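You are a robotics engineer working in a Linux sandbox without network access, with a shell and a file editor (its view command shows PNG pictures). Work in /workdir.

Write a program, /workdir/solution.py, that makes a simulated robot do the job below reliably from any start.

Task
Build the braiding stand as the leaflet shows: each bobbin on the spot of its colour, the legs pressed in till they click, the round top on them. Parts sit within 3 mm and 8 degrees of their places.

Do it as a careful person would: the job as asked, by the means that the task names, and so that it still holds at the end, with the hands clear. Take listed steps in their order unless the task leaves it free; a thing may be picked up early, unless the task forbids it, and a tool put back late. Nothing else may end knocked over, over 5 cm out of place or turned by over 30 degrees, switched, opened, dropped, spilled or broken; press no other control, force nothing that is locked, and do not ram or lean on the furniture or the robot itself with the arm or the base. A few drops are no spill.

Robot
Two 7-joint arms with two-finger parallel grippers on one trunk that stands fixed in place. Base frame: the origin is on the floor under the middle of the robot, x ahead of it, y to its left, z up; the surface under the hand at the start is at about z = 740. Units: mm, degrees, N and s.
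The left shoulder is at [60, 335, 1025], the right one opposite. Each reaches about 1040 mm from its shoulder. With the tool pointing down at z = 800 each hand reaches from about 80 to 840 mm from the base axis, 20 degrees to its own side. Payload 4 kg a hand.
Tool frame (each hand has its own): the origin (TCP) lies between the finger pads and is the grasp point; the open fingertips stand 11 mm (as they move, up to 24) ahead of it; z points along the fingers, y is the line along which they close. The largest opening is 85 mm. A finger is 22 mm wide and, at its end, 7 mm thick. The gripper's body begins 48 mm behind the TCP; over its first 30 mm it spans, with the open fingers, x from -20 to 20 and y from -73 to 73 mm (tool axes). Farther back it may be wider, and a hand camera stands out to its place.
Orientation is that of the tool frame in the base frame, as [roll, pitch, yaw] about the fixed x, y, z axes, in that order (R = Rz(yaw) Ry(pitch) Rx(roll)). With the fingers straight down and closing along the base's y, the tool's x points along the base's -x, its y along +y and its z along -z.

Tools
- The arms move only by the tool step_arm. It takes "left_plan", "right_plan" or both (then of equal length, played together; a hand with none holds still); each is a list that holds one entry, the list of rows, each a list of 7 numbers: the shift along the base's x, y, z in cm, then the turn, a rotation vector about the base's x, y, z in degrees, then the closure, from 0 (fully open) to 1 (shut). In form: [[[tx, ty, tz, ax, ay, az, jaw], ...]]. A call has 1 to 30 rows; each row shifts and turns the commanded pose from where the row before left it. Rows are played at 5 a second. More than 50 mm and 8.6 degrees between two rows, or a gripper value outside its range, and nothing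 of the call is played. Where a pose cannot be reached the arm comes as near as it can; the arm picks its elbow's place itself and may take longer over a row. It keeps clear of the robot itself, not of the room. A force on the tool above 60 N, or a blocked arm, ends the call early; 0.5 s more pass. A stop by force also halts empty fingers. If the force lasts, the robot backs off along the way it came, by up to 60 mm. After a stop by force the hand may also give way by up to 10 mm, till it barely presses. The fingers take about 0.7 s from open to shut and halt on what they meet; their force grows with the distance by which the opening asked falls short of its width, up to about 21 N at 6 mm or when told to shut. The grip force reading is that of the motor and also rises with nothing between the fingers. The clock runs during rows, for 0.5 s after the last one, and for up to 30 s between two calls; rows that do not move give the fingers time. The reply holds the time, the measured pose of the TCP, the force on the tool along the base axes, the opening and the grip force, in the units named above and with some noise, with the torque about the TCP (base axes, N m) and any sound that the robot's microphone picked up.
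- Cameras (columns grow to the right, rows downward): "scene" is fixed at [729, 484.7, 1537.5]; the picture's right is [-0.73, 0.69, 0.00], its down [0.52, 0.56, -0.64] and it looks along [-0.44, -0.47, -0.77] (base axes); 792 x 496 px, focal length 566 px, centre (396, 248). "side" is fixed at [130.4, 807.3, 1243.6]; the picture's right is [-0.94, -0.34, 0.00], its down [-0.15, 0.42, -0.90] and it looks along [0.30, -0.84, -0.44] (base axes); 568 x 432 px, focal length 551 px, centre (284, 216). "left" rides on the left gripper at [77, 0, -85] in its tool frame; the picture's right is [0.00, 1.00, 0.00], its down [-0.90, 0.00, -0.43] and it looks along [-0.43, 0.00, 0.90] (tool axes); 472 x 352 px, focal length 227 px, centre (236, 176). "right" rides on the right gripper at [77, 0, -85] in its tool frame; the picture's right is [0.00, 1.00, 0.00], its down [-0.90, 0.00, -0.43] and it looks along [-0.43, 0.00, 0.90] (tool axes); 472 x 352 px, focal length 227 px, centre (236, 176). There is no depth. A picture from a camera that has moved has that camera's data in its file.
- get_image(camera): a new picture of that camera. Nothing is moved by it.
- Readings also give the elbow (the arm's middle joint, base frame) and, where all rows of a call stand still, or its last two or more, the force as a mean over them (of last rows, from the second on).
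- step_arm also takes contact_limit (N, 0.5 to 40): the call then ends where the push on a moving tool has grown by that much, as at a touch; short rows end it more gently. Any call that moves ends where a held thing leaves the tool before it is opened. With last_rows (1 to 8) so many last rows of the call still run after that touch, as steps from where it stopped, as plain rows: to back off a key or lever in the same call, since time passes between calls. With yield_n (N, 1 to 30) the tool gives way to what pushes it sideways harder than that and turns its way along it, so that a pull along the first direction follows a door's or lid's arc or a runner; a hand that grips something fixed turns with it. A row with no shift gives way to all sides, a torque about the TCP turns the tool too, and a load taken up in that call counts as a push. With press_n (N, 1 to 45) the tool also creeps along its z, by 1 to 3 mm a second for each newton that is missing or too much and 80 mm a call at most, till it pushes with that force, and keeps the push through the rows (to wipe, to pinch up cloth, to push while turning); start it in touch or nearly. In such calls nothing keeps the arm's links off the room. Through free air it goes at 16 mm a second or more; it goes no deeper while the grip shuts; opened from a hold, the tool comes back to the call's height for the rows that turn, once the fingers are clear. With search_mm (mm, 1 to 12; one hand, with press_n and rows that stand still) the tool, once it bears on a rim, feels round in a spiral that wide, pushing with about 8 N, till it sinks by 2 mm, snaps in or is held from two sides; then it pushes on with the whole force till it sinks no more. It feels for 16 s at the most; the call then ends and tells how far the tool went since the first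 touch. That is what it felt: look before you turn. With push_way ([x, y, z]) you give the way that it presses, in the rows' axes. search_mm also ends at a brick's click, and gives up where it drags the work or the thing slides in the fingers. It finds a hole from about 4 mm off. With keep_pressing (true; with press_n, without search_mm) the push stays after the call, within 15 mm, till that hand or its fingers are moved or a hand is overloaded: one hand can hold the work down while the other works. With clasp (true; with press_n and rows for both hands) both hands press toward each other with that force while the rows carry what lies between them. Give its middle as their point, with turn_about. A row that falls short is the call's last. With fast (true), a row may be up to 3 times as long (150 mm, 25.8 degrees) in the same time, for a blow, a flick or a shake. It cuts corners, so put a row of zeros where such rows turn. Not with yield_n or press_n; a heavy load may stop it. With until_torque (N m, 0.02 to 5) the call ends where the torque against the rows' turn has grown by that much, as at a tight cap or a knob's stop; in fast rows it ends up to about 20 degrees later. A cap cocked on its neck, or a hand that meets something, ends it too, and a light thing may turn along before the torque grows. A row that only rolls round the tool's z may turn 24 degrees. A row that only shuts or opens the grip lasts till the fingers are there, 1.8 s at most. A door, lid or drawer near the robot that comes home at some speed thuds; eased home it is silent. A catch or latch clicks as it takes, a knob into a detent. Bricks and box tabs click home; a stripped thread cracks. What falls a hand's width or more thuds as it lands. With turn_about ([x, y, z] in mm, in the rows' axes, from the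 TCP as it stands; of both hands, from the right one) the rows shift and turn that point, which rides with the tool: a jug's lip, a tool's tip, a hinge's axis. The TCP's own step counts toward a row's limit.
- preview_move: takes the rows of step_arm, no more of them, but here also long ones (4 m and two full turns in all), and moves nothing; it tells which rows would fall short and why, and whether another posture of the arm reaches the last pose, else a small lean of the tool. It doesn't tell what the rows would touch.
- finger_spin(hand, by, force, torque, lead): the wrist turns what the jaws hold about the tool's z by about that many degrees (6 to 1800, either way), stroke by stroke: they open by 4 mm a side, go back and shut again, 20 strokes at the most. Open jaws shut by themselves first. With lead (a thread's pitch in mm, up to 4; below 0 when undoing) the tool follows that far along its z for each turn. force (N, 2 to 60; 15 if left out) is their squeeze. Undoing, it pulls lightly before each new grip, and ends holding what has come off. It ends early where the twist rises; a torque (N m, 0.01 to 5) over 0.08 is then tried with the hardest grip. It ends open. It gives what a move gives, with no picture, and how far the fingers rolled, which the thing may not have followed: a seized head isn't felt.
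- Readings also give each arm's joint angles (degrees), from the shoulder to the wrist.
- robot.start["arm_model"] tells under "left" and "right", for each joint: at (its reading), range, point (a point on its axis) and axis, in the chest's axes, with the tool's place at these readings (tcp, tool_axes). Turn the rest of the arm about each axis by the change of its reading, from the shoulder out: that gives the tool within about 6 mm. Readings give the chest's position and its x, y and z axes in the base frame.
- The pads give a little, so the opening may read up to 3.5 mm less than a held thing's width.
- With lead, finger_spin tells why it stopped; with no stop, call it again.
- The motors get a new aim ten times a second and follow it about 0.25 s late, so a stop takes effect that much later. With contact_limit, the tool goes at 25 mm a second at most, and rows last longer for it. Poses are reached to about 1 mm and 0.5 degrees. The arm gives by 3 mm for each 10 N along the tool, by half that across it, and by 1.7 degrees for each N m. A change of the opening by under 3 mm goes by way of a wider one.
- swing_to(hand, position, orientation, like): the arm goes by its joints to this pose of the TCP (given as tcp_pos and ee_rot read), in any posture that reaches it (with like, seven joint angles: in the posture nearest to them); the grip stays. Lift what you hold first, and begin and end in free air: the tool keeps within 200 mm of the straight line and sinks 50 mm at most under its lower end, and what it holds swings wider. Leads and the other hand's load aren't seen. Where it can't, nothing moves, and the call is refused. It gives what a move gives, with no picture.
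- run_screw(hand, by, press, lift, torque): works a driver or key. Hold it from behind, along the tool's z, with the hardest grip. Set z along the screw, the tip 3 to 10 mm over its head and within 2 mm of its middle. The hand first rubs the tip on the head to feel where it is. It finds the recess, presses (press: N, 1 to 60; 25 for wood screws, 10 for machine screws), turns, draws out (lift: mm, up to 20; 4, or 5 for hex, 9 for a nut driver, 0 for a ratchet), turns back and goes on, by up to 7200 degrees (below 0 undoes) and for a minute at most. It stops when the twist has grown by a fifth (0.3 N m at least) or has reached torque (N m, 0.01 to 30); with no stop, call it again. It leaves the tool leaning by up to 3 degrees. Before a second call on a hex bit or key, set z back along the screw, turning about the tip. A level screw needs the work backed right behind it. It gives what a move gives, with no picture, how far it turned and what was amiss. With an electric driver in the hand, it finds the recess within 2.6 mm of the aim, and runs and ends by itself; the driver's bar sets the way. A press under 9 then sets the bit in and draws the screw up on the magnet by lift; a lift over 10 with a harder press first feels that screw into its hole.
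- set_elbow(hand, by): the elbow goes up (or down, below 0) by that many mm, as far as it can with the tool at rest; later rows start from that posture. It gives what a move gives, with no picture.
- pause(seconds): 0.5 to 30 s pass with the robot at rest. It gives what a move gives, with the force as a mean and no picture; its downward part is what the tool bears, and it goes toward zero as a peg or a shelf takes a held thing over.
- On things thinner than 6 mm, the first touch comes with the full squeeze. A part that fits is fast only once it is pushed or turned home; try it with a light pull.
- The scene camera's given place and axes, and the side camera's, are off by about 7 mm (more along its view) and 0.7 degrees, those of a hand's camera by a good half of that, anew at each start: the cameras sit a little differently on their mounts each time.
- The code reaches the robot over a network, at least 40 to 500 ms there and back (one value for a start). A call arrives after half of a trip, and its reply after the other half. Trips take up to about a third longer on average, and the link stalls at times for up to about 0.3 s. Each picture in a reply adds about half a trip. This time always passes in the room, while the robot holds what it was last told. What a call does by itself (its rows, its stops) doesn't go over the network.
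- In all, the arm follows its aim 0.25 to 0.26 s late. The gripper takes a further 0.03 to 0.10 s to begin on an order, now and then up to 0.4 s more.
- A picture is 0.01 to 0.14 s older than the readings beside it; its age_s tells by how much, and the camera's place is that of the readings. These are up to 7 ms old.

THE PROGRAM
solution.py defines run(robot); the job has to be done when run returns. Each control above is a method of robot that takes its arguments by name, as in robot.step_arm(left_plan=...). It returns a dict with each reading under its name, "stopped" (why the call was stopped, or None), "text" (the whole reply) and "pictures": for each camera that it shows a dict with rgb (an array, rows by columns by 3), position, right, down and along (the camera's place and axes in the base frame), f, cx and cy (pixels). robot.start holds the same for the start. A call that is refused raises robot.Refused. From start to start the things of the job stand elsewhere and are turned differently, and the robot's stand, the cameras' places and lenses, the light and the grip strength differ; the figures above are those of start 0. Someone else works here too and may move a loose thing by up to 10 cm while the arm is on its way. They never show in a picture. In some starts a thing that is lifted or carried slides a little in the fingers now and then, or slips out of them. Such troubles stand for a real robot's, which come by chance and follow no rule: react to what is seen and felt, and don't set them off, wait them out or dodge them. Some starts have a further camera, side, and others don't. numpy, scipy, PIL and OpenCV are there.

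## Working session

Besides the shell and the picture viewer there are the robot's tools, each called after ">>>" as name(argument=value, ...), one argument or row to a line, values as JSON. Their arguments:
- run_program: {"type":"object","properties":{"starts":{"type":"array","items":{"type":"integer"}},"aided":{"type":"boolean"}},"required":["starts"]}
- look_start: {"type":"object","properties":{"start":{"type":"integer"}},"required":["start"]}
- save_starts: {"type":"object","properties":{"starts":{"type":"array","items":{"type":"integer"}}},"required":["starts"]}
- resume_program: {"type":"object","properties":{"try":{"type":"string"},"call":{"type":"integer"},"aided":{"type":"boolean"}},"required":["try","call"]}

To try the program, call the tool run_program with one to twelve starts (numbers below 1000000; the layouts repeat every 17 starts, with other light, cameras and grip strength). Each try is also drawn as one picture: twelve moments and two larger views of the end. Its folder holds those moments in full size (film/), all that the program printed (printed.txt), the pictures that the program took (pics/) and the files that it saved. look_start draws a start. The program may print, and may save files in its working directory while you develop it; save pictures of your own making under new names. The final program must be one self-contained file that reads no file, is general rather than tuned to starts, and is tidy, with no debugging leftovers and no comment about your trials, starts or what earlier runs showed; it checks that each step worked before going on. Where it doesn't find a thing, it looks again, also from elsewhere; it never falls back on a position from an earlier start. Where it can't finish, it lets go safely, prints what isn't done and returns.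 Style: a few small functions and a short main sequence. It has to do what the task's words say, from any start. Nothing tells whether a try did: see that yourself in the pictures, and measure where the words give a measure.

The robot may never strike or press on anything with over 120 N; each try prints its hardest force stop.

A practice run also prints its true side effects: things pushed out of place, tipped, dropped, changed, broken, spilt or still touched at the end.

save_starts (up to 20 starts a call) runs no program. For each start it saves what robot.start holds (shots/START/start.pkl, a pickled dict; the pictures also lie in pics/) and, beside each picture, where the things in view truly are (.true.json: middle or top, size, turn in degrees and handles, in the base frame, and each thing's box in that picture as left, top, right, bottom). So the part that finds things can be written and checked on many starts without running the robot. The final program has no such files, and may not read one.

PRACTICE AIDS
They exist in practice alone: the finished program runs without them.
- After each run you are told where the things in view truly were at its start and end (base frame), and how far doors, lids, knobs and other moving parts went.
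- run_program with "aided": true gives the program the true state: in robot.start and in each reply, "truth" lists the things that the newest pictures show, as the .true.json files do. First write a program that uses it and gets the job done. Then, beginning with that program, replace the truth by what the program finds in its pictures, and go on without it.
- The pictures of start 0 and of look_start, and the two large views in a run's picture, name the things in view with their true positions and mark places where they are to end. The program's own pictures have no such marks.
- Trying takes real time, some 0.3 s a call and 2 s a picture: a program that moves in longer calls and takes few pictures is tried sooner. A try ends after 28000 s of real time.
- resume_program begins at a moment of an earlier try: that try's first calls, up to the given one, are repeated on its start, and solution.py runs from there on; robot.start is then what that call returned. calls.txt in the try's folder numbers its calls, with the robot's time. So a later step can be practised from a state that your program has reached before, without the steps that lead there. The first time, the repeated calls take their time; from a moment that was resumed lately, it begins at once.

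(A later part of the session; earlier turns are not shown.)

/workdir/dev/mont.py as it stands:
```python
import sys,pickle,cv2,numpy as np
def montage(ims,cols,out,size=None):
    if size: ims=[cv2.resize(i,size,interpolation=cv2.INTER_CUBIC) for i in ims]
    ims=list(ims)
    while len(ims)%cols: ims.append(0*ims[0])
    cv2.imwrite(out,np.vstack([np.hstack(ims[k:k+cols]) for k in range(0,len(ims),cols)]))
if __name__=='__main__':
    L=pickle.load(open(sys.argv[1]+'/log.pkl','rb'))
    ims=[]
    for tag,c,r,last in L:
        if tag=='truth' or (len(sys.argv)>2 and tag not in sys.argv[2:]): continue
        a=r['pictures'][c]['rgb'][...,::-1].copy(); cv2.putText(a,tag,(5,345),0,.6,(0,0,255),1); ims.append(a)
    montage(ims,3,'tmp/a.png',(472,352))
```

View /workdir/tmp/a.png

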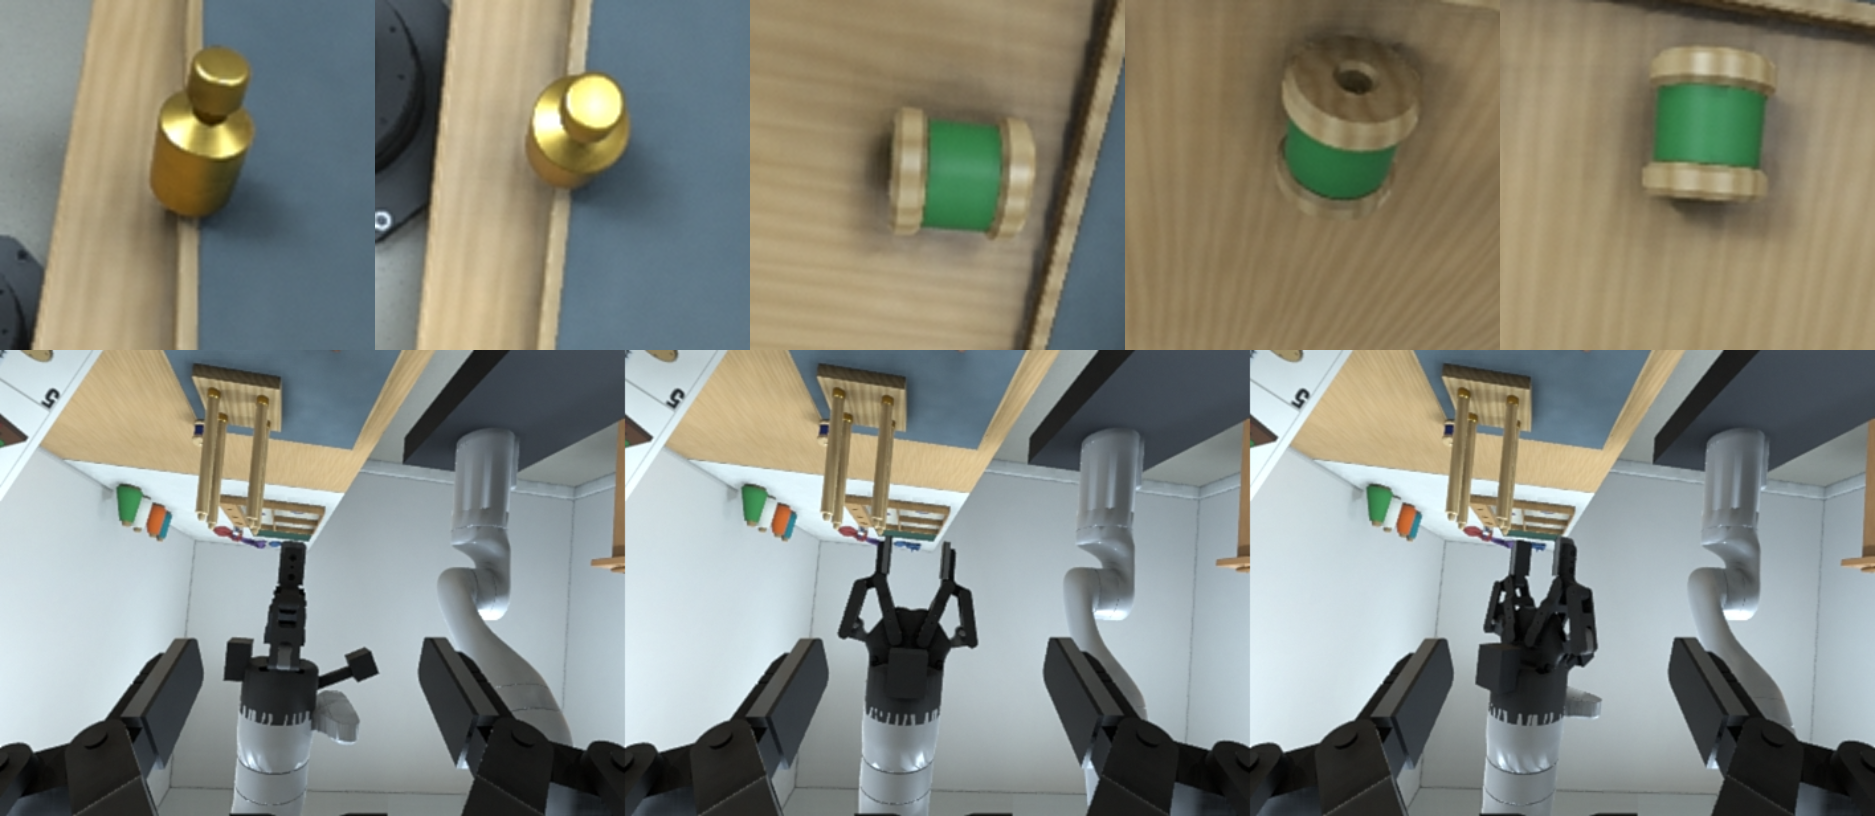

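```bash
cd /workdir && python3 - <<'E'
import sys,pickle,cv2,numpy as np
from scipy.spatial.transform import Rotation as Rot
L=pickle.load(open('runs/005_start14/log.pkl','rb'))
H=[(r['pictures'][c],l) for tag,c,r,l in L if tag=='hand']
out=[]
for (p,l),ax in zip(H[:2],(0,1)):
    o=np.array(l['left_tcp_pos']);R=Rot.from_euler('xyz',l['left_ee_rot'],degrees=True).as_matrix()
    s=2.5
    a,z=np.meshgrid(np.arange(-120,120,1/s),np.arange(-260,40,1/s))
    X=o+a[...,None]*R[:,ax]+z[...,None]*R[:,2]
    q=(X-p['position'])@np.array([p['right'],p['down'],p['along']]).T
    u=(q[...,:2]/q[...,2:]*p['f']+[p['cx']-.5,p['cy']-.5]).astype(np.float32)
    im=cv2.remap(p['rgb'][...,::-1].copy(),u[...,0],u[...,1],cv2.INTER_CUBIC)
    im=(255*(im/255.)**.6).astype(np.uint8)
    for v in range(-120,121,20):
        cv2.line(im,(int((v+120)*s),0),(int((v+120)*s),999),(0,0,255) if v==0 else (0,200,0),1);cv2.putText(im,str(v),(int((v+120)*s)+2,745),0,.4,(0,0,255))
    for v in range(-260,41,20):
        cv2.line(im,(0,int((v+260)*s)),(999,int((v+260)*s)),(0,0,255) if v==0 else (0,200,0),1);cv2.putText(im,str(v),(2,int((v+260)*s)-2),0,.4,(0,0,255))
    out.append(im); print(R.T@(p['position']-o))
cv2.imwrite('tmp/a.png',np.hstack(out))
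E
```

```text
[  -8.4 -306.4  -34. ]
[-306.43118475    7.76539328  -33.03055678]
```

View /workdir/tmp/a.png

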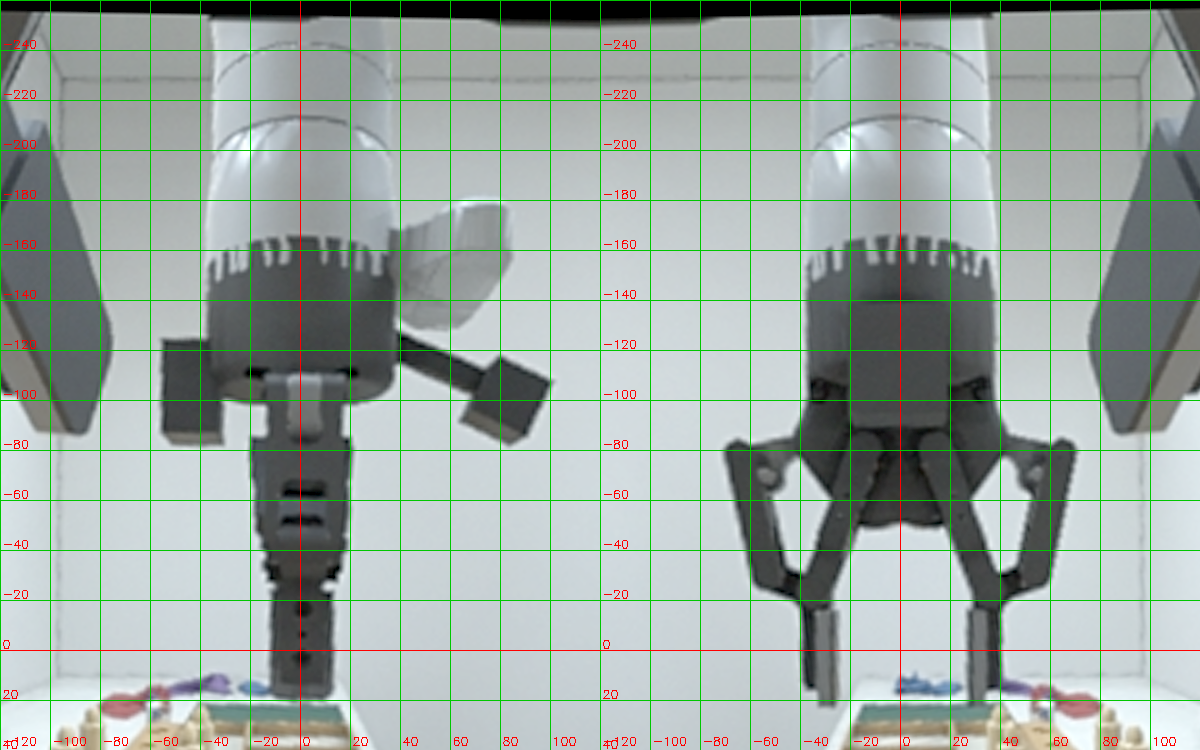

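```bash
cd /workdir && cat > dev/fit1.py <<'E'
import pickle,cv2,numpy as np,sys
from scipy.optimize import least_squares
from scipy.ndimage import map_coordinates
from scipy.spatial.transform import Rotation as Rot
np.set_printoptions(suppress=True,linewidth=200)
L=pickle.load(open(sys.argv[1]+'/log.pkl','rb'))
P=[r['pictures'][c] for t,c,r,l in L if t=='base']
def cam(p,m):
    R=np.array([p['right'],p['down'],p['along']]).T
    U,_,V=np.linalg.svd(R);R=U@V
    return p['position']+R@m[:3],R@Rot.from_rotvec(m[3:6],degrees=True).as_matrix()
def proj(p,m,X):
    o,R=cam(p,m);q=(X-o)@R
    u=q[...,:2]/q[...,2:]
    return u*(1+m[7]*(u**2).sum(-1,keepdims=True))*p['f']*(1+m[6])+[p['cx']-.5,p['cy']-.5]
a=np.linspace(0,2*np.pi,48,endpoint=False);C=np.c_[np.cos(a),np.sin(a),0*a]
def model(g):
    x,y,z,yaw,rs,rd,h,rh,rc,hs=g
    cs=[([rs,0],rd),([-rs,0],rd),([0,rs],rd),([0,-rs],rd)]+[([i*h,j*h],rh) for i in(-1,1) for j in(-1,1)]+[([0,0],rc)]
    R=Rot.from_euler('z',yaw,degrees=True).as_matrix()
    X=[np.array([*c,0])+r*C for c,r in cs];T=[np.c_[-C[:,1],C[:,0],0*a]]*9
    for n in np.array([[1,0,0],[0,1,0],[-1,0,0],[0,-1,0]]):
        t=np.cross([0,0,1],n); X.append(n*hs+np.linspace(-90,90,48)[:,None]*t);T.append(np.tile(t,(48,1)))
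    return np.vstack(X)@R.T+[x,y,z],np.vstack(T)@R.T
th=np.r_[np.zeros(8),float(sys.argv[2]),float(sys.argv[3]),770,0,70,21.5,42,7,15.3,95]
for w in [6,4,3,2,2,2]:
    obs=[]
    X,T=model(th[8:])
    for p in P:
        u=proj(p,th,X);t=proj(p,th,X+T*.1)-u;t/=np.linalg.norm(t,axis=1)[:,None];n=t[:,::-1]*[1,-1]
        s=np.arange(-w-1,w+1.01,.5);q=u[:,None]+s[None,:,None]*n[:,None]
        im=cv2.GaussianBlur(p['rgb'].astype(np.float32),(0,0),.7)
        v=cv2.remap(im,q.astype(np.float32),None,cv2.INTER_CUBIC)
        g=np.linalg.norm(v[:,3:]-v[:,:-3],axis=2);k=g[:,1:-1].argmax(1)+1;i=np.arange(len(k))
        A,B,Cc=g[i,k-1],g[i,k],g[i,k+1]
        d=.5*(A-Cc)/np.minimum(A-2*B+Cc,-1e-6)
        ok=(B>12)&(B>=A)&(B>=Cc)&(u[:,1]>4)&(u[:,1]<210)&(u[:,0]>4)&(u[:,0]<467)
        out=np.cross(T,[0,0,1]); facing=((cam(p,th)[0]-X)*out).sum(1)>0; ok[9*48:]&=~facing[9*48:]
        obs.append((ok,u+(s[0]+.75+.5*(k+d))[:,None]*n,n))
    def res(t,split=False):
        X,_=model(t[8:]);r=[((proj(p,t,X)-e)*n).sum(1)[ok] for p,(ok,e,n) in zip(P,obs)]
        return r if split else np.concatenate(r+([t[6:8]*1e4] if len(sys.argv)>4 else []))
    r=least_squares(res,th,loss='cauchy',f_scale=.3,x_scale='jac');th=r.x
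print(th.round(3),np.median(abs(r.fun)),len(r.fun))
print([np.median(abs(v)).round(3) for v in res(th,True)])
pickle.dump(th,open(sys.argv[1]+'/th.pkl','wb'))
E
for f in "" fix; do python3 dev/fit1.py runs/003_start0 410 5 $f;  python3 dev/fit1.py runs/005_start14 460 55 $f; done
```

```text
[  1.024   2.446  -4.205   0.131  -0.45    0.001  -0.004  -0.006 411.061   6.565 772.975   0.173  70.178  21.457  41.935   6.791  15.331  93.665] 0.1803690751786332 3363
[np.float64(0.192), np.float64(0.2), np.float64(0.195), np.float64(0.159), np.float64(0.151), np.float64(0.188)]
[  1.049  -0.762  -0.226  -0.426  -0.088   0.077   0.005   0.003 460.323  54.256 772.191   0.336  70.553  21.62   42.225   6.644  15.375  94.563] 0.1964731432234374 3540
[np.float64(0.183), np.float64(0.169), np.float64(0.173), np.float64(0.259), np.float64(0.251), np.float64(0.169)]
[  1.034   2.631  -5.199   0.147  -0.444  -0.034   0.     -0.    411.06    6.559 773.519   0.207  70.006  21.389  41.858   6.782  15.31   93.375] 0.1810512911868101 3370
[np.float64(0.189), np.float64(0.213), np.float64(0.189), np.float64(0.169), np.float64(0.16), np.float64(0.186)]
[  1.003  -0.986   1.209  -0.476  -0.081   0.085   0.     -0.    460.32   54.243 772.266   0.33   70.5    21.605  42.192   6.642  15.368  94.527] 0.19583603304206318 3543
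[np.float64(0.184), np.float64(0.169), np.float64(0.17), np.float64(0.261), np.float64(0.237), np.float64(0.175)]
```

```bash
cd /workdir && cat > dev/hook.py <<'E'


# ---- development hook: records every call
import pickle as _pickle, traceback as _tb
class _Spy:
    def __init__(s, robot):
        s._r, s.start, s.Refused = robot, robot.start, robot.Refused
        s.log = [('start', {}, robot.start)]
    def __getattr__(s, name):
        def call(**kw):
            out = getattr(s._r, name)(**kw)
            s.log.append((name, kw, out))
            return out
        return call
_run = run
def run(robot):
    spy = _Spy(robot)
    try:
        _run(spy)
    finally:
        _pickle.dump(spy.log, open('log.pkl', 'wb'))
E
cat > dev/collect.py <<'E'
import numpy as np
from scipy.spatial.transform import Rotation as Rot
DOWN=np.diag([-1.,1,-1])
def turn(v): return Rot.from_rotvec(v,degrees=True).as_matrix()
def tool(yaw,lean=(0,0)): return turn([*lean,0])@turn([0,0,yaw])@DOWN
def run(robot):
    T={t['name']:t for t in robot.start['truth']}
    b=np.array(T['braiding stand base']['centre']); b[2]=772
    st={'last':robot.start}
    yaws={'left':0,'right':0}
    def go(h,p,yaw,lean=(0,0)):
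        l=st['last']; p0=np.array(l[h+'_tcp_pos']); R0=Rot.from_euler('xyz',l[h+'_ee_rot'],degrees=True).as_matrix()
        R=tool(yaw,lean); rv=Rot.from_matrix(R@R0.T).as_rotvec(degrees=True)
        n=int(max(1,np.ceil(np.linalg.norm(p-p0)/45),np.ceil(np.linalg.norm(rv)/8)))
        rows=[[*((p-p0)/n/10),*(rv/n),0.]]*n+[[0.]*7]
        st['last']=l=robot.step_arm(**{h+'_plan':[[[float(v) for v in r] for r in rows]]})
        if 'reach' in l['text']: print(h,p.round(),yaw,lean,[t for t in l['text'].split('\n') if 'reach' in t])
    def look(h,target,dist,yaw,lean=(0,0)):
        R=tool(yaw,lean); p=target-dist*R@np.array([-.2,0,.98])-R@np.array([77,0,-85.])
        go(h,p,yaw,lean); robot.get_image(camera=h)
    S={h:sd*np.sign(robot.start[h+'_joint angles'][6]) for h,sd in (('left',1),('right',-1))}
    go('left',np.array([330,500,1100.]),S['left']*45 if S['left']>0 else 0)
    for h,sd in (('right',-1),('left',1)):
        s=S[h]
        y0=0 if s==sd else s*50
        for dist,yaw,lean in [(330,0,(0,0)),(380,60,(0,-20)),(330,130,(0,0)),(380,90,(-sd*25,0)),(420,0,(-sd*15,-15))]:
            look(h,b,dist,y0+s*yaw,lean)
        for dist,yaw in [(200,0),(200,90)]:
            look(h,b,dist,y0+s*yaw)
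        go(h,np.array([*st['last'][h+'_tcp_pos'][:2],1040.]),y0+s*40)
        for dx,dy in [(-100,150),(70,150),(70,380),(-100,380)]:
            p=b+[dx,sd*dy,0]; az=np.degrees(np.arctan2(p[1]-sd*335,p[0]-60))
            look(h,p,380,az+s*30)
        go(h,np.array([330,sd*500,1100.]),sd*30+s*30)
E
cat dev/collect.py dev/hook.py > solution.py
```

```text
(no output)
```

>>> run_program(
  starts=[1,2,5,8,9,10,11,12,14,15,16,3],
  aided=true,
)

```text
start 1: the program ran to its end; ended at 71 s after 49 calls; force stops 0; side effects: none; picture: runs/006_start1/film.png
truly, at the start (base frame, mm): round braiding top middle [555.0, -290.0, 773.0], turned -90.0 degrees; red silk bobbin middle [378.0, -454.0, 758.0], turned -177.0 degrees; blue silk bobbin middle [664.0, 221.0, 759.0], turned 169.0 degrees; yellow silk bobbin middle [371.0, 167.0, 771.0], turned -79.0 degrees; green silk bobbin middle [424.0, -291.0, 771.0], turned -127.0 degrees; brass counterweight middle [508.0, 95.0, 776.0], turned 18.0 degrees; stand leg middle [510.0, 215.0, 860.0], turned -90.0 degrees; stand leg middle [510.0, 155.0, 860.0], turned -90.0 degrees; stand leg middle [580.0, 215.0, 860.0], turned -90.0 degrees; stand leg middle [580.0, 155.0, 860.0], turned -90.0 degrees; braiding stand base middle [510.0, -45.0, 773.0], turned -90.0 degrees; braiding stand board middle [490.0, -45.0, 756.0], turned -90.0 degrees
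truly, at the end (base frame, mm): round braiding top middle [555.0, -290.0, 773.0], turned -90.0 degrees; red silk bobbin middle [378.0, -454.0, 758.0], turned -177.0 degrees; blue silk bobbin middle [664.0, 221.0, 759.0], turned 169.0 degrees; yellow silk bobbin middle [371.0, 167.0, 771.0], turned -79.0 degrees; green silk bobbin middle [424.0, -291.0, 771.0], turned -127.0 degrees; brass counterweight middle [508.0, 95.0, 776.0], turned 18.0 degrees; stand leg middle [510.0, 215.0, 860.0], turned -90.0 degrees; stand leg middle [510.0, 155.0, 860.0], turned -90.0 degrees; stand leg middle [580.0, 215.0, 860.0], turned -90.0 degrees; stand leg middle [580.0, 155.0, 860.0], turned -90.0 degrees

start 2: the program ran to its end; ended at 66 s after 49 calls; force stops 0; side effects: none; picture: runs/006_start2/film.png
truly, at the start (base frame, mm): round braiding top middle [605.0, -290.0, 773.0], turned -90.0 degrees; red silk bobbin middle [390.0, -187.0, 771.0], turned 6.0 degrees; blue silk bobbin middle [408.0, 309.0, 771.0], turned -180.0 degrees; yellow silk bobbin middle [526.0, 298.0, 771.0], turned 64.0 degrees; green silk bobbin middle [452.0, -289.0, 771.0], turned 165.0 degrees; brass counterweight middle [352.0, -21.0, 754.0], turned -90.0 degrees; stand leg middle [560.0, 215.0, 860.0], turned -90.0 degrees; stand leg middle [560.0, 155.0, 860.0], turned -90.0 degrees; stand leg middle [630.0, 215.0, 860.0], turned -90.0 degrees; stand leg middle [630.0, 155.0, 860.0], turned -90.0 degrees; braiding stand base middle [560.0, -45.0, 773.0], turned -90.0 degrees; braiding stand board middle [540.0, -45.0, 756.0], turned -90.0 degrees
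truly, at the end (base frame, mm): round braiding top middle [605.0, -290.0, 773.0], turned -90.0 degrees; red silk bobbin middle [390.0, -187.0, 771.0], turned 6.0 degrees; blue silk bobbin middle [408.0, 309.0, 771.0], turned -180.0 degrees; yellow silk bobbin middle [526.0, 298.0, 771.0], turned 64.0 degrees; green silk bobbin middle [452.0, -289.0, 771.0], turned 165.0 degrees; brass counterweight middle [352.0, -21.0, 754.0], turned -90.0 degrees; stand leg middle [560.0, 215.0, 860.0], turned -90.0 degrees; stand leg middle [560.0, 155.0, 860.0], turned -90.0 degrees; stand leg middle [630.0, 215.0, 860.0], turned -90.0 degrees; stand leg middle [630.0, 155.0, 860.0], turned -90.0 degrees

start 5: the program ran to its end; ended at 62 s after 49 calls; force stops 0; side effects: none; picture: runs/006_start5/film.png
truly, at the start (base frame, mm): round braiding top middle [505.0, -290.0, 773.0], turned -90.0 degrees; red silk bobbin middle [313.0, -426.0, 759.0], turned 75.0 degrees; blue silk bobbin middle [617.0, 254.0, 763.0], turned 123.0 degrees; yellow silk bobbin middle [341.0, 179.0, 771.0], turned -105.0 degrees; green silk bobbin middle [380.0, -267.0, 771.0], turned -152.0 degrees; brass counterweight middle [313.0, -66.0, 776.0], turned -36.0 degrees; stand leg middle [460.0, 215.0, 860.0], turned -90.0 degrees; stand leg middle [460.0, 155.0, 860.0], turned -90.0 degrees; stand leg middle [530.0, 215.0, 860.0], turned -90.0 degrees; stand leg middle [530.0, 155.0, 860.0], turned -90.0 degrees; braiding stand base middle [460.0, -45.0, 773.0], turned -90.0 degrees; braiding stand board middle [440.0, -45.0, 756.0], turned -90.0 degrees
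truly, at the end (base frame, mm): round braiding top middle [505.0, -290.0, 773.0], turned -90.0 degrees; red silk bobbin middle [313.0, -426.0, 759.0], turned 75.0 degrees; blue silk bobbin middle [617.0, 254.0, 763.0], turned 123.0 degrees; yellow silk bobbin middle [341.0, 179.0, 771.0], turned -105.0 degrees; green silk bobbin middle [380.0, -267.0, 771.0], turned -152.0 degrees; brass counterweight middle [313.0, -66.0, 776.0], turned -36.0 degrees; stand leg middle [460.0, 215.0, 860.0], turned -90.0 degrees; stand leg middle [460.0, 155.0, 860.0], turned -90.0 degrees; stand leg middle [530.0, 215.0, 860.0], turned -90.0 degrees; stand leg middle [530.0, 155.0, 860.0], turned -90.0 degrees

start 8: the program ran to its end; ended at 69 s after 49 calls; force stops 0; side effects: none; picture: runs/006_start8/film.png
truly, at the start (base frame, mm): round braiding top middle [505.0, -290.0, 773.0], turned -90.0 degrees; red silk bobbin middle [291.0, -108.0, 771.0], turned 162.0 degrees; blue silk bobbin middle [641.0, 280.0, 758.0], turned 88.0 degrees; yellow silk bobbin middle [298.0, 123.0, 771.0], turned -43.0 degrees; green silk bobbin middle [293.0, 56.0, 771.0], turned -6.0 degrees; brass counterweight middle [363.0, 155.0, 776.0], turned -73.0 degrees; stand leg middle [460.0, 215.0, 860.0], turned -90.0 degrees; stand leg middle [460.0, 155.0, 860.0], turned -90.0 degrees; stand leg middle [530.0, 215.0, 860.0], turned -90.0 degrees; stand leg middle [530.0, 155.0, 860.0], turned -90.0 degrees; braiding stand base middle [460.0, -45.0, 773.0], turned -90.0 degrees; braiding stand board middle [440.0, -45.0, 756.0], turned -90.0 degrees; braiding stand leaflet middle [740.0, 2.0, 873.0], turned -91.0 degrees
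truly, at the end (base frame, mm): round braiding top middle [505.0, -290.0, 773.0], turned -90.0 degrees; red silk bobbin middle [291.0, -108.0, 771.0], turned 162.0 degrees; blue silk bobbin middle [641.0, 280.0, 758.0], turned 88.0 degrees; yellow silk bobbin middle [298.0, 123.0, 771.0], turned -43.0 degrees; green silk bobbin middle [293.0, 56.0, 771.0], turned -6.0 degrees; brass counterweight middle [363.0, 155.0, 776.0], turned -73.0 degrees; stand leg middle [460.0, 215.0, 860.0], turned -90.0 degrees; stand leg middle [460.0, 155.0, 860.0], turned -90.0 degrees; stand leg middle [530.0, 215.0, 860.0], turned -90.0 degrees; stand leg middle [530.0, 155.0, 860.0], turned -90.0 degrees

start 9: the program ran to its end; ended at 66 s after 49 calls; force stops 0; side effects: none; picture: runs/006_start9/film.png
truly, at the start (base frame, mm): round braiding top middle [455.0, -240.0, 773.0], turned -90.0 degrees; red silk bobbin middle [331.0, -193.0, 771.0], turned 36.0 degrees; blue silk bobbin middle [359.0, 253.0, 771.0], turned 17.0 degrees; yellow silk bobbin middle [278.0, 412.0, 758.0], turned -3.0 degrees; green silk bobbin middle [241.0, -197.0, 771.0], turned 16.0 degrees; brass counterweight middle [488.0, -124.0, 776.0], turned -29.0 degrees; stand leg middle [410.0, 265.0, 860.0], turned -90.0 degrees; stand leg middle [410.0, 205.0, 860.0], turned -90.0 degrees; stand leg middle [480.0, 265.0, 860.0], turned -90.0 degrees; stand leg middle [480.0, 205.0, 860.0], turned -90.0 degrees; braiding stand base middle [410.0, 5.0, 773.0], turned -90.0 degrees; braiding stand board middle [390.0, 5.0, 756.0], turned -90.0 degrees; braiding stand leaflet middle [706.0, -2.0, 873.0], turned -88.0 degrees
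truly, at the end (base frame, mm): round braiding top middle [455.0, -240.0, 773.0], turned -90.0 degrees; red silk bobbin middle [331.0, -193.0, 771.0], turned 36.0 degrees; blue silk bobbin middle [359.0, 253.0, 771.0], turned 17.0 degrees; yellow silk bobbin middle [278.0, 412.0, 758.0], turned -3.0 degrees; green silk bobbin middle [241.0, -197.0, 771.0], turned 16.0 degrees; brass counterweight middle [488.0, -124.0, 776.0], turned -29.0 degrees; stand leg middle [410.0, 265.0, 860.0], turned -90.0 degrees; stand leg middle [410.0, 205.0, 860.0], turned -90.0 degrees; stand leg middle [480.0, 265.0, 860.0], turned -90.0 degrees; stand leg middle [480.0, 205.0, 860.0], turned -90.0 degrees

start 10: the program ran to its end; ended at 74 s after 49 calls; force stops 0; side effects: none; picture: runs/006_start10/film.png
truly, at the start (base frame, mm): round braiding top middle [555.0, -240.0, 773.0], turned -90.0 degrees; red silk bobbin middle [427.0, -289.0, 771.0], turned -105.0 degrees; blue silk bobbin middle [532.0, 340.0, 771.0], turned -167.0 degrees; yellow silk bobbin middle [635.0, 206.0, 771.0], turned 113.0 degrees; green silk bobbin middle [336.0, -304.0, 771.0], turned -91.0 degrees; brass counterweight middle [447.0, 137.0, 776.0], turned -162.0 degrees; stand leg middle [510.0, 265.0, 860.0], turned -90.0 degrees; stand leg middle [510.0, 205.0, 860.0], turned -90.0 degrees; stand leg middle [580.0, 265.0, 860.0], turned -90.0 degrees; stand leg middle [580.0, 205.0, 860.0], turned -90.0 degrees; braiding stand base middle [510.0, 5.0, 773.0], turned -90.0 degrees; braiding stand board middle [490.0, 5.0, 756.0], turned -90.0 degrees; braiding stand leaflet middle [797.0, -34.0, 873.0], turned -96.0 degrees
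truly, at the end (base frame, mm): round braiding top middle [555.0, -240.0, 773.0], turned -90.0 degrees; red silk bobbin middle [427.0, -289.0, 771.0], turned -105.0 degrees; blue silk bobbin middle [532.0, 340.0, 771.0], turned -167.0 degrees; yellow silk bobbin middle [635.0, 206.0, 771.0], turned 113.0 degrees; green silk bobbin middle [336.0, -304.0, 771.0], turned -91.0 degrees; brass counterweight middle [447.0, 137.0, 776.0], turned -162.0 degrees; stand leg middle [510.0, 265.0, 860.0], turned -90.0 degrees; stand leg middle [510.0, 205.0, 860.0], turned -90.0 degrees; stand leg middle [580.0, 265.0, 860.0], turned -90.0 degrees; stand leg middle [580.0, 205.0, 860.0], turned -90.0 degrees

start 11: the program ran to its end; ended at 77 s after 49 calls; force stops 0; side effects: none; picture: runs/006_start11/film.png
truly, at the start (base frame, mm): round braiding top middle [505.0, -240.0, 773.0], turned -90.0 degrees; red silk bobbin middle [332.0, -192.0, 771.0], turned -17.0 degrees; blue silk bobbin middle [586.0, 177.0, 771.0], turned 19.0 degrees; yellow silk bobbin middle [369.0, 315.0, 771.0], turned 168.0 degrees; green silk bobbin middle [311.0, -66.0, 771.0], turned 38.0 degrees; brass counterweight middle [292.0, 147.0, 776.0], turned -143.0 degrees; stand leg middle [460.0, 265.0, 860.0], turned -90.0 degrees; stand leg middle [460.0, 205.0, 860.0], turned -90.0 degrees; stand leg middle [530.0, 265.0, 860.0], turned -90.0 degrees; stand leg middle [530.0, 205.0, 860.0], turned -90.0 degrees; braiding stand base middle [460.0, 5.0, 773.0], turned -90.0 degrees; braiding stand board middle [440.0, 5.0, 756.0], turned -90.0 degrees; braiding stand leaflet middle [742.0, 127.0, 873.0], turned -85.0 degrees
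truly, at the end (base frame, mm): round braiding top middle [505.0, -240.0, 773.0], turned -90.0 degrees; red silk bobbin middle [332.0, -192.0, 771.0], turned -17.0 degrees; blue silk bobbin middle [586.0, 177.0, 771.0], turned 19.0 degrees; yellow silk bobbin middle [369.0, 315.0, 771.0], turned 168.0 degrees; green silk bobbin middle [311.0, -66.0, 771.0], turned 38.0 degrees; brass counterweight middle [292.0, 147.0, 776.0], turned -143.0 degrees; stand leg middle [460.0, 265.0, 860.0], turned -90.0 degrees; stand leg middle [460.0, 205.0, 860.0], turned -90.0 degrees; stand leg middle [530.0, 265.0, 860.0], turned -90.0 degrees; stand leg middle [530.0, 205.0, 860.0], turned -90.0 degrees

start 12: the program ran to its end; ended at 73 s after 49 calls; force stops 0; side effects: none; picture: runs/006_start12/film.png
truly, at the start (base frame, mm): round braiding top middle [655.0, -240.0, 773.0], turned -90.0 degrees; red silk bobbin middle [440.0, -129.0, 771.0], turned 88.0 degrees; blue silk bobbin middle [462.0, 220.0, 771.0], turned -160.0 degrees; yellow silk bobbin middle [469.0, 134.0, 771.0], turned 90.0 degrees; green silk bobbin middle [459.0, -299.0, 771.0], turned 173.0 degrees; brass counterweight middle [545.0, -231.0, 776.0], turned 98.0 degrees; stand leg middle [610.0, 265.0, 860.0], turned -90.0 degrees; stand leg middle [610.0, 205.0, 860.0], turned -90.0 degrees; stand leg middle [680.0, 265.0, 860.0], turned -90.0 degrees; stand leg middle [680.0, 205.0, 860.0], turned -90.0 degrees; braiding stand base middle [610.0, 5.0, 773.0], turned -90.0 degrees; braiding stand board middle [590.0, 5.0, 756.0], turned -90.0 degrees
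truly, at the end (base frame, mm): round braiding top middle [655.0, -240.0, 773.0], turned -90.0 degrees; red silk bobbin middle [440.0, -129.0, 771.0], turned 88.0 degrees; blue silk bobbin middle [462.0, 220.0, 771.0], turned -160.0 degrees; yellow silk bobbin middle [469.0, 134.0, 771.0], turned 90.0 degrees; green silk bobbin middle [459.0, -299.0, 771.0], turned 173.0 degrees; brass counterweight middle [545.0, -231.0, 776.0], turned 98.0 degrees; stand leg middle [610.0, 265.0, 860.0], turned -90.0 degrees; stand leg middle [610.0, 205.0, 860.0], turned -90.0 degrees; stand leg middle [680.0, 265.0, 860.0], turned -90.0 degrees; stand leg middle [680.0, 205.0, 860.0], turned -90.0 degrees

start 14: the program ran to its end; ended at 64 s after 49 calls; force stops 0; side effects: none; picture: runs/006_start14/film.png
truly, at the start (base frame, mm): round braiding top middle [505.0, -190.0, 773.0], turned -90.0 degrees; red silk bobbin middle [326.0, -328.0, 759.0], turned 110.0 degrees; blue silk bobbin middle [580.0, 387.0, 771.0], turned -92.0 degrees; yellow silk bobbin middle [319.0, -37.0, 771.0], turned 134.0 degrees; green silk bobbin middle [429.0, -342.0, 758.0], turned -177.0 degrees; brass counterweight middle [288.0, -217.0, 776.0], turned 29.0 degrees; stand leg middle [460.0, 315.0, 860.0], turned -90.0 degrees; stand leg middle [460.0, 255.0, 860.0], turned -90.0 degrees; stand leg middle [530.0, 315.0, 860.0], turned -90.0 degrees; stand leg middle [530.0, 255.0, 860.0], turned -90.0 degrees; braiding stand base middle [460.0, 55.0, 773.0], turned -90.0 degrees; braiding stand board middle [440.0, 55.0, 756.0], turned -90.0 degrees; braiding stand leaflet middle [760.0, 1.0, 873.0], turned -79.0 degrees
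truly, at the end (base frame, mm): round braiding top middle [505.0, -190.0, 773.0], turned -90.0 degrees; red silk bobbin middle [326.0, -328.0, 759.0], turned 110.0 degrees; blue silk bobbin middle [580.0, 387.0, 771.0], turned -92.0 degrees; yellow silk bobbin middle [319.0, -37.0, 771.0], turned 134.0 degrees; green silk bobbin middle [429.0, -342.0, 758.0], turned -177.0 degrees; brass counterweight middle [288.0, -217.0, 776.0], turned 29.0 degrees; stand leg middle [460.0, 315.0, 860.0], turned -90.0 degrees; stand leg middle [460.0, 255.0, 860.0], turned -90.0 degrees; stand leg middle [530.0, 315.0, 860.0], turned -90.0 degrees; stand leg middle [530.0, 255.0, 860.0], turned -90.0 degrees

start 15: the program ran to its end; ended at 74 s after 49 calls; force stops 0; side effects: none; picture: runs/006_start15/film.png
truly, at the start (base frame, mm): round braiding top middle [455.0, -240.0, 773.0], turned -90.0 degrees; red silk bobbin middle [346.0, -225.0, 771.0], turned -88.0 degrees; blue silk bobbin middle [252.0, 173.0, 771.0], turned 94.0 degrees; yellow silk bobbin middle [528.0, 345.0, 771.0], turned -127.0 degrees; green silk bobbin middle [346.0, 135.0, 771.0], turned -97.0 degrees; brass counterweight middle [328.0, -328.0, 776.0], turned 69.0 degrees; stand leg middle [410.0, 265.0, 860.0], turned -90.0 degrees; stand leg middle [410.0, 205.0, 860.0], turned -90.0 degrees; stand leg middle [480.0, 265.0, 860.0], turned -90.0 degrees; stand leg middle [480.0, 205.0, 860.0], turned -90.0 degrees; braiding stand base middle [410.0, 5.0, 773.0], turned -90.0 degrees; braiding stand board middle [390.0, 5.0, 756.0], turned -90.0 degrees; braiding stand leaflet middle [695.0, 123.0, 873.0], turned -93.0 degrees
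truly, at the end (base frame, mm): round braiding top middle [455.0, -240.0, 773.0], turned -90.0 degrees; red silk bobbin middle [346.0, -225.0, 771.0], turned -88.0 degrees; blue silk bobbin middle [252.0, 173.0, 771.0], turned 94.0 degrees; yellow silk bobbin middle [528.0, 345.0, 771.0], turned -127.0 degrees; green silk bobbin middle [346.0, 135.0, 771.0], turned -97.0 degrees; brass counterweight middle [328.0, -328.0, 776.0], turned 69.0 degrees; stand leg middle [410.0, 265.0, 860.0], turned -90.0 degrees; stand leg middle [410.0, 205.0, 860.0], turned -90.0 degrees; stand leg middle [480.0, 265.0, 860.0], turned -90.0 degrees; stand leg middle [480.0, 205.0, 860.0], turned -90.0 degrees

start 16: the program ran to its end; ended at 64 s after 49 calls; force stops 0; side effects: none; picture: runs/006_start16/film.png
truly, at the start (base frame, mm): round braiding top middle [455.0, -290.0, 773.0], turned -90.0 degrees; red silk bobbin middle [253.0, -316.0, 771.0], turned 16.0 degrees; blue silk bobbin middle [296.0, 279.0, 771.0], turned 113.0 degrees; yellow silk bobbin middle [464.0, 305.0, 771.0], turned -117.0 degrees; green silk bobbin middle [280.0, -437.0, 758.0], turned -4.0 degrees; brass counterweight middle [265.0, 89.0, 776.0], turned 40.0 degrees; stand leg middle [410.0, 215.0, 860.0], turned -90.0 degrees; stand leg middle [410.0, 155.0, 860.0], turned -90.0 degrees; stand leg middle [480.0, 215.0, 860.0], turned -90.0 degrees; stand leg middle [480.0, 155.0, 860.0], turned -90.0 degrees; braiding stand leaflet middle [695.0, -102.0, 873.0], turned -83.0 degrees; braiding stand base middle [410.0, -45.0, 773.0], turned -90.0 degrees; braiding stand board middle [390.0, -45.0, 756.0], turned -90.0 degrees
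truly, at the end (base frame, mm): round braiding top middle [455.0, -290.0, 773.0], turned -90.0 degrees; red silk bobbin middle [253.0, -316.0, 771.0], turned 16.0 degrees; blue silk bobbin middle [296.0, 279.0, 771.0], turned 113.0 degrees; yellow silk bobbin middle [464.0, 305.0, 771.0], turned -117.0 degrees; green silk bobbin middle [280.0, -437.0, 758.0], turned -4.0 degrees; brass counterweight middle [265.0, 89.0, 776.0], turned 40.0 degrees; stand leg middle [410.0, 215.0, 860.0], turned -90.0 degrees; stand leg middle [410.0, 155.0, 860.0], turned -90.0 degrees; stand leg middle [480.0, 215.0, 860.0], turned -90.0 degrees; stand leg middle [480.0, 155.0, 860.0], turned -90.0 degrees

start 3: the program ran to its end; ended at 65 s after 49 calls; force stops 0; side effects: none; picture: runs/006_start3/film.png
truly, at the start (base frame, mm): round braiding top middle [455.0, -340.0, 773.0], turned -90.0 degrees; red silk bobbin middle [269.0, -501.0, 758.0], turned -178.0 degrees; blue silk bobbin middle [267.0, -116.0, 771.0], turned 97.0 degrees; yellow silk bobbin middle [251.0, 99.0, 771.0], turned -66.0 degrees; green silk bobbin middle [271.0, -36.0, 771.0], turned -17.0 degrees; brass counterweight middle [312.0, -405.0, 776.0], turned -86.0 degrees; stand leg middle [410.0, 165.0, 860.0], turned -90.0 degrees; stand leg middle [410.0, 105.0, 860.0], turned -90.0 degrees; stand leg middle [480.0, 165.0, 860.0], turned -90.0 degrees; stand leg middle [480.0, 105.0, 860.0], turned -90.0 degrees; braiding stand base middle [410.0, -95.0, 773.0], turned -90.0 degrees; braiding stand leaflet middle [698.0, -107.0, 873.0], turned -95.0 degrees; braiding stand board middle [390.0, -95.0, 756.0], turned -90.0 degrees
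truly, at the end (base frame, mm): round braiding top middle [455.0, -340.0, 773.0], turned -90.0 degrees; red silk bobbin middle [269.0, -501.0, 758.0], turned -178.0 degrees; blue silk bobbin middle [267.0, -116.0, 771.0], turned 97.0 degrees; yellow silk bobbin middle [251.0, 99.0, 771.0], turned -66.0 degrees; green silk bobbin middle [271.0, -36.0, 771.0], turned -17.0 degrees; brass counterweight middle [312.0, -405.0, 776.0], turned -86.0 degrees; stand leg middle [410.0, 165.0, 860.0], turned -90.0 degrees; stand leg middle [410.0, 105.0, 860.0], turned -90.0 degrees; stand leg middle [480.0, 165.0, 860.0], turned -90.0 degrees; stand leg middle [480.0, 105.0, 860.0], turned -90.0 degrees
```

```bash
cd /workdir && cat > dev/a_geometry.py <<'E'
"""Builds the braiding stand: counterweight, four bobbins, four legs, round top.

Units are mm, degrees and N. Poses are 4 x 4 matrices in the base frame. Things are found by
fitting their shapes to the pictures of the hand cameras, which are calibrated on the stand's base.
"""
from dataclasses import dataclass, field
from functools import cached_property
from itertools import product

import cv2
import numpy as np
from numpy.linalg import inv, norm
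from scipy.optimize import least_squares
from scipy.spatial.transform import Rotation

UP = np.array([0.0, 0.0, 1.0])
TABLE_Z = 740.0


class Trouble(Exception):
    """A step could not be done."""


# ---------------------------------------------------------------- geometry

def unit(v):
    return v / np.maximum(norm(v, axis=-1, keepdims=True), 1e-9)


def pose(at=(0, 0, 0), turn=(0, 0, 0)):
    """The pose with this position and this rotation vector."""
    T = np.eye(4)
    T[:3, :3] = Rotation.from_rotvec(turn, degrees=True).as_matrix()
    T[:3, 3] = at
    return T


def apply(T, points):
    return np.asarray(points) @ T[:3, :3].T + T[:3, 3]


def moved(T, shift=(0, 0, 0), turn=(0, 0, 0), about=(0, 0, 0)):
    """T shifted, and turned about one of its own points; both in the base's axes."""
    pivot = apply(T, about)
    return pose(pivot + shift, turn) @ pose(-pivot) @ T


def difference(A, B):
    """The shift and the rotation vector that lead from A to B."""
    turn = Rotation.from_matrix(B[:3, :3] @ A[:3, :3].T).as_rotvec(degrees=True)
    return B[:3, 3] - A[:3, 3], turn


def pointing(axis, at=(0, 0, 0)):
    """A pose with its z along the axis and its y level."""
    heading = np.degrees(np.arctan2(axis[1], axis[0]))
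    return pose(at, UP * heading) @ pose(turn=(0, angle(axis, UP), 0))


def angle(a, b):
    return np.degrees(np.arccos(np.clip(unit(np.asarray(a)) @ unit(np.asarray(b)), -1, 1)))


def circle(radius, count, height=0.0):
    a = np.linspace(0, 2 * np.pi, count, endpoint=False)
    return np.c_[radius * np.cos(a), radius * np.sin(a), np.full(count, height)]


def grid(*axes):
    return np.stack(np.meshgrid(*axes, indexing="ij"), -1).reshape(-1, len(axes)).astype(float)


def lattice(low, high, step):
    """Points that fill a box, its corners included."""
    return grid(*[np.linspace(a, b, int(np.ceil((b - a) / step)) + 1) for a, b in zip(low, high)])


DOWN = pose(turn=(0, 180, 0))
E
cat > dev/colstat.py <<'E'
import pickle,cv2,numpy as np,glob,sys
sys.path.insert(0,'dev')
from mont import montage
ims=[]
for d in sorted(glob.glob('runs/006_*')):
    L=pickle.load(open(d+'/log.pkl','rb'))
    P=[(kw['camera'],o) for n,kw,o in L if n=='get_image']
    for c,o in (P[0],P[11+8]):
        a=o['pictures'][c]['rgb'][...,::-1].copy(); cv2.putText(a,d[14:]+c,(5,345),0,.8,(0,0,255),2); ims.append(a)
    for n,kw,o in L:
        for t in o.get('truth',[]):
            if 'leaflet' in t['name']: lf=t
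    print(d,lf['centre'],lf['yaw'],open(d+'/printed.txt').read()[:600])
montage(ims,6,'tmp/a.png',(314,234))
E
python3 dev/colstat.py
```

```text
runs/006_start1 [828.0, -59.0, 873.0] -105.0 
runs/006_start10 [797.0, -34.0, 873.0] -96.0 
runs/006_start11 [742.0, 127.0, 873.0] -85.0 
runs/006_start12 [898.0, -17.0, 873.0] -92.0 
runs/006_start14 [760.0, 1.0, 873.0] -79.0 
runs/006_start15 [695.0, 123.0, 873.0] -93.0 
runs/006_start16 [695.0, -102.0, 873.0] -83.0 
runs/006_start2 [860.0, -141.0, 873.0] -76.0 
runs/006_start3 [698.0, -107.0, 873.0] -95.0 
runs/006_start5 [773.0, -29.0, 873.0] -79.0 
runs/006_start8 [740.0, 2.0, 873.0] -91.0 
runs/006_start9 [706.0, -2.0, 873.0] -88.0 
```

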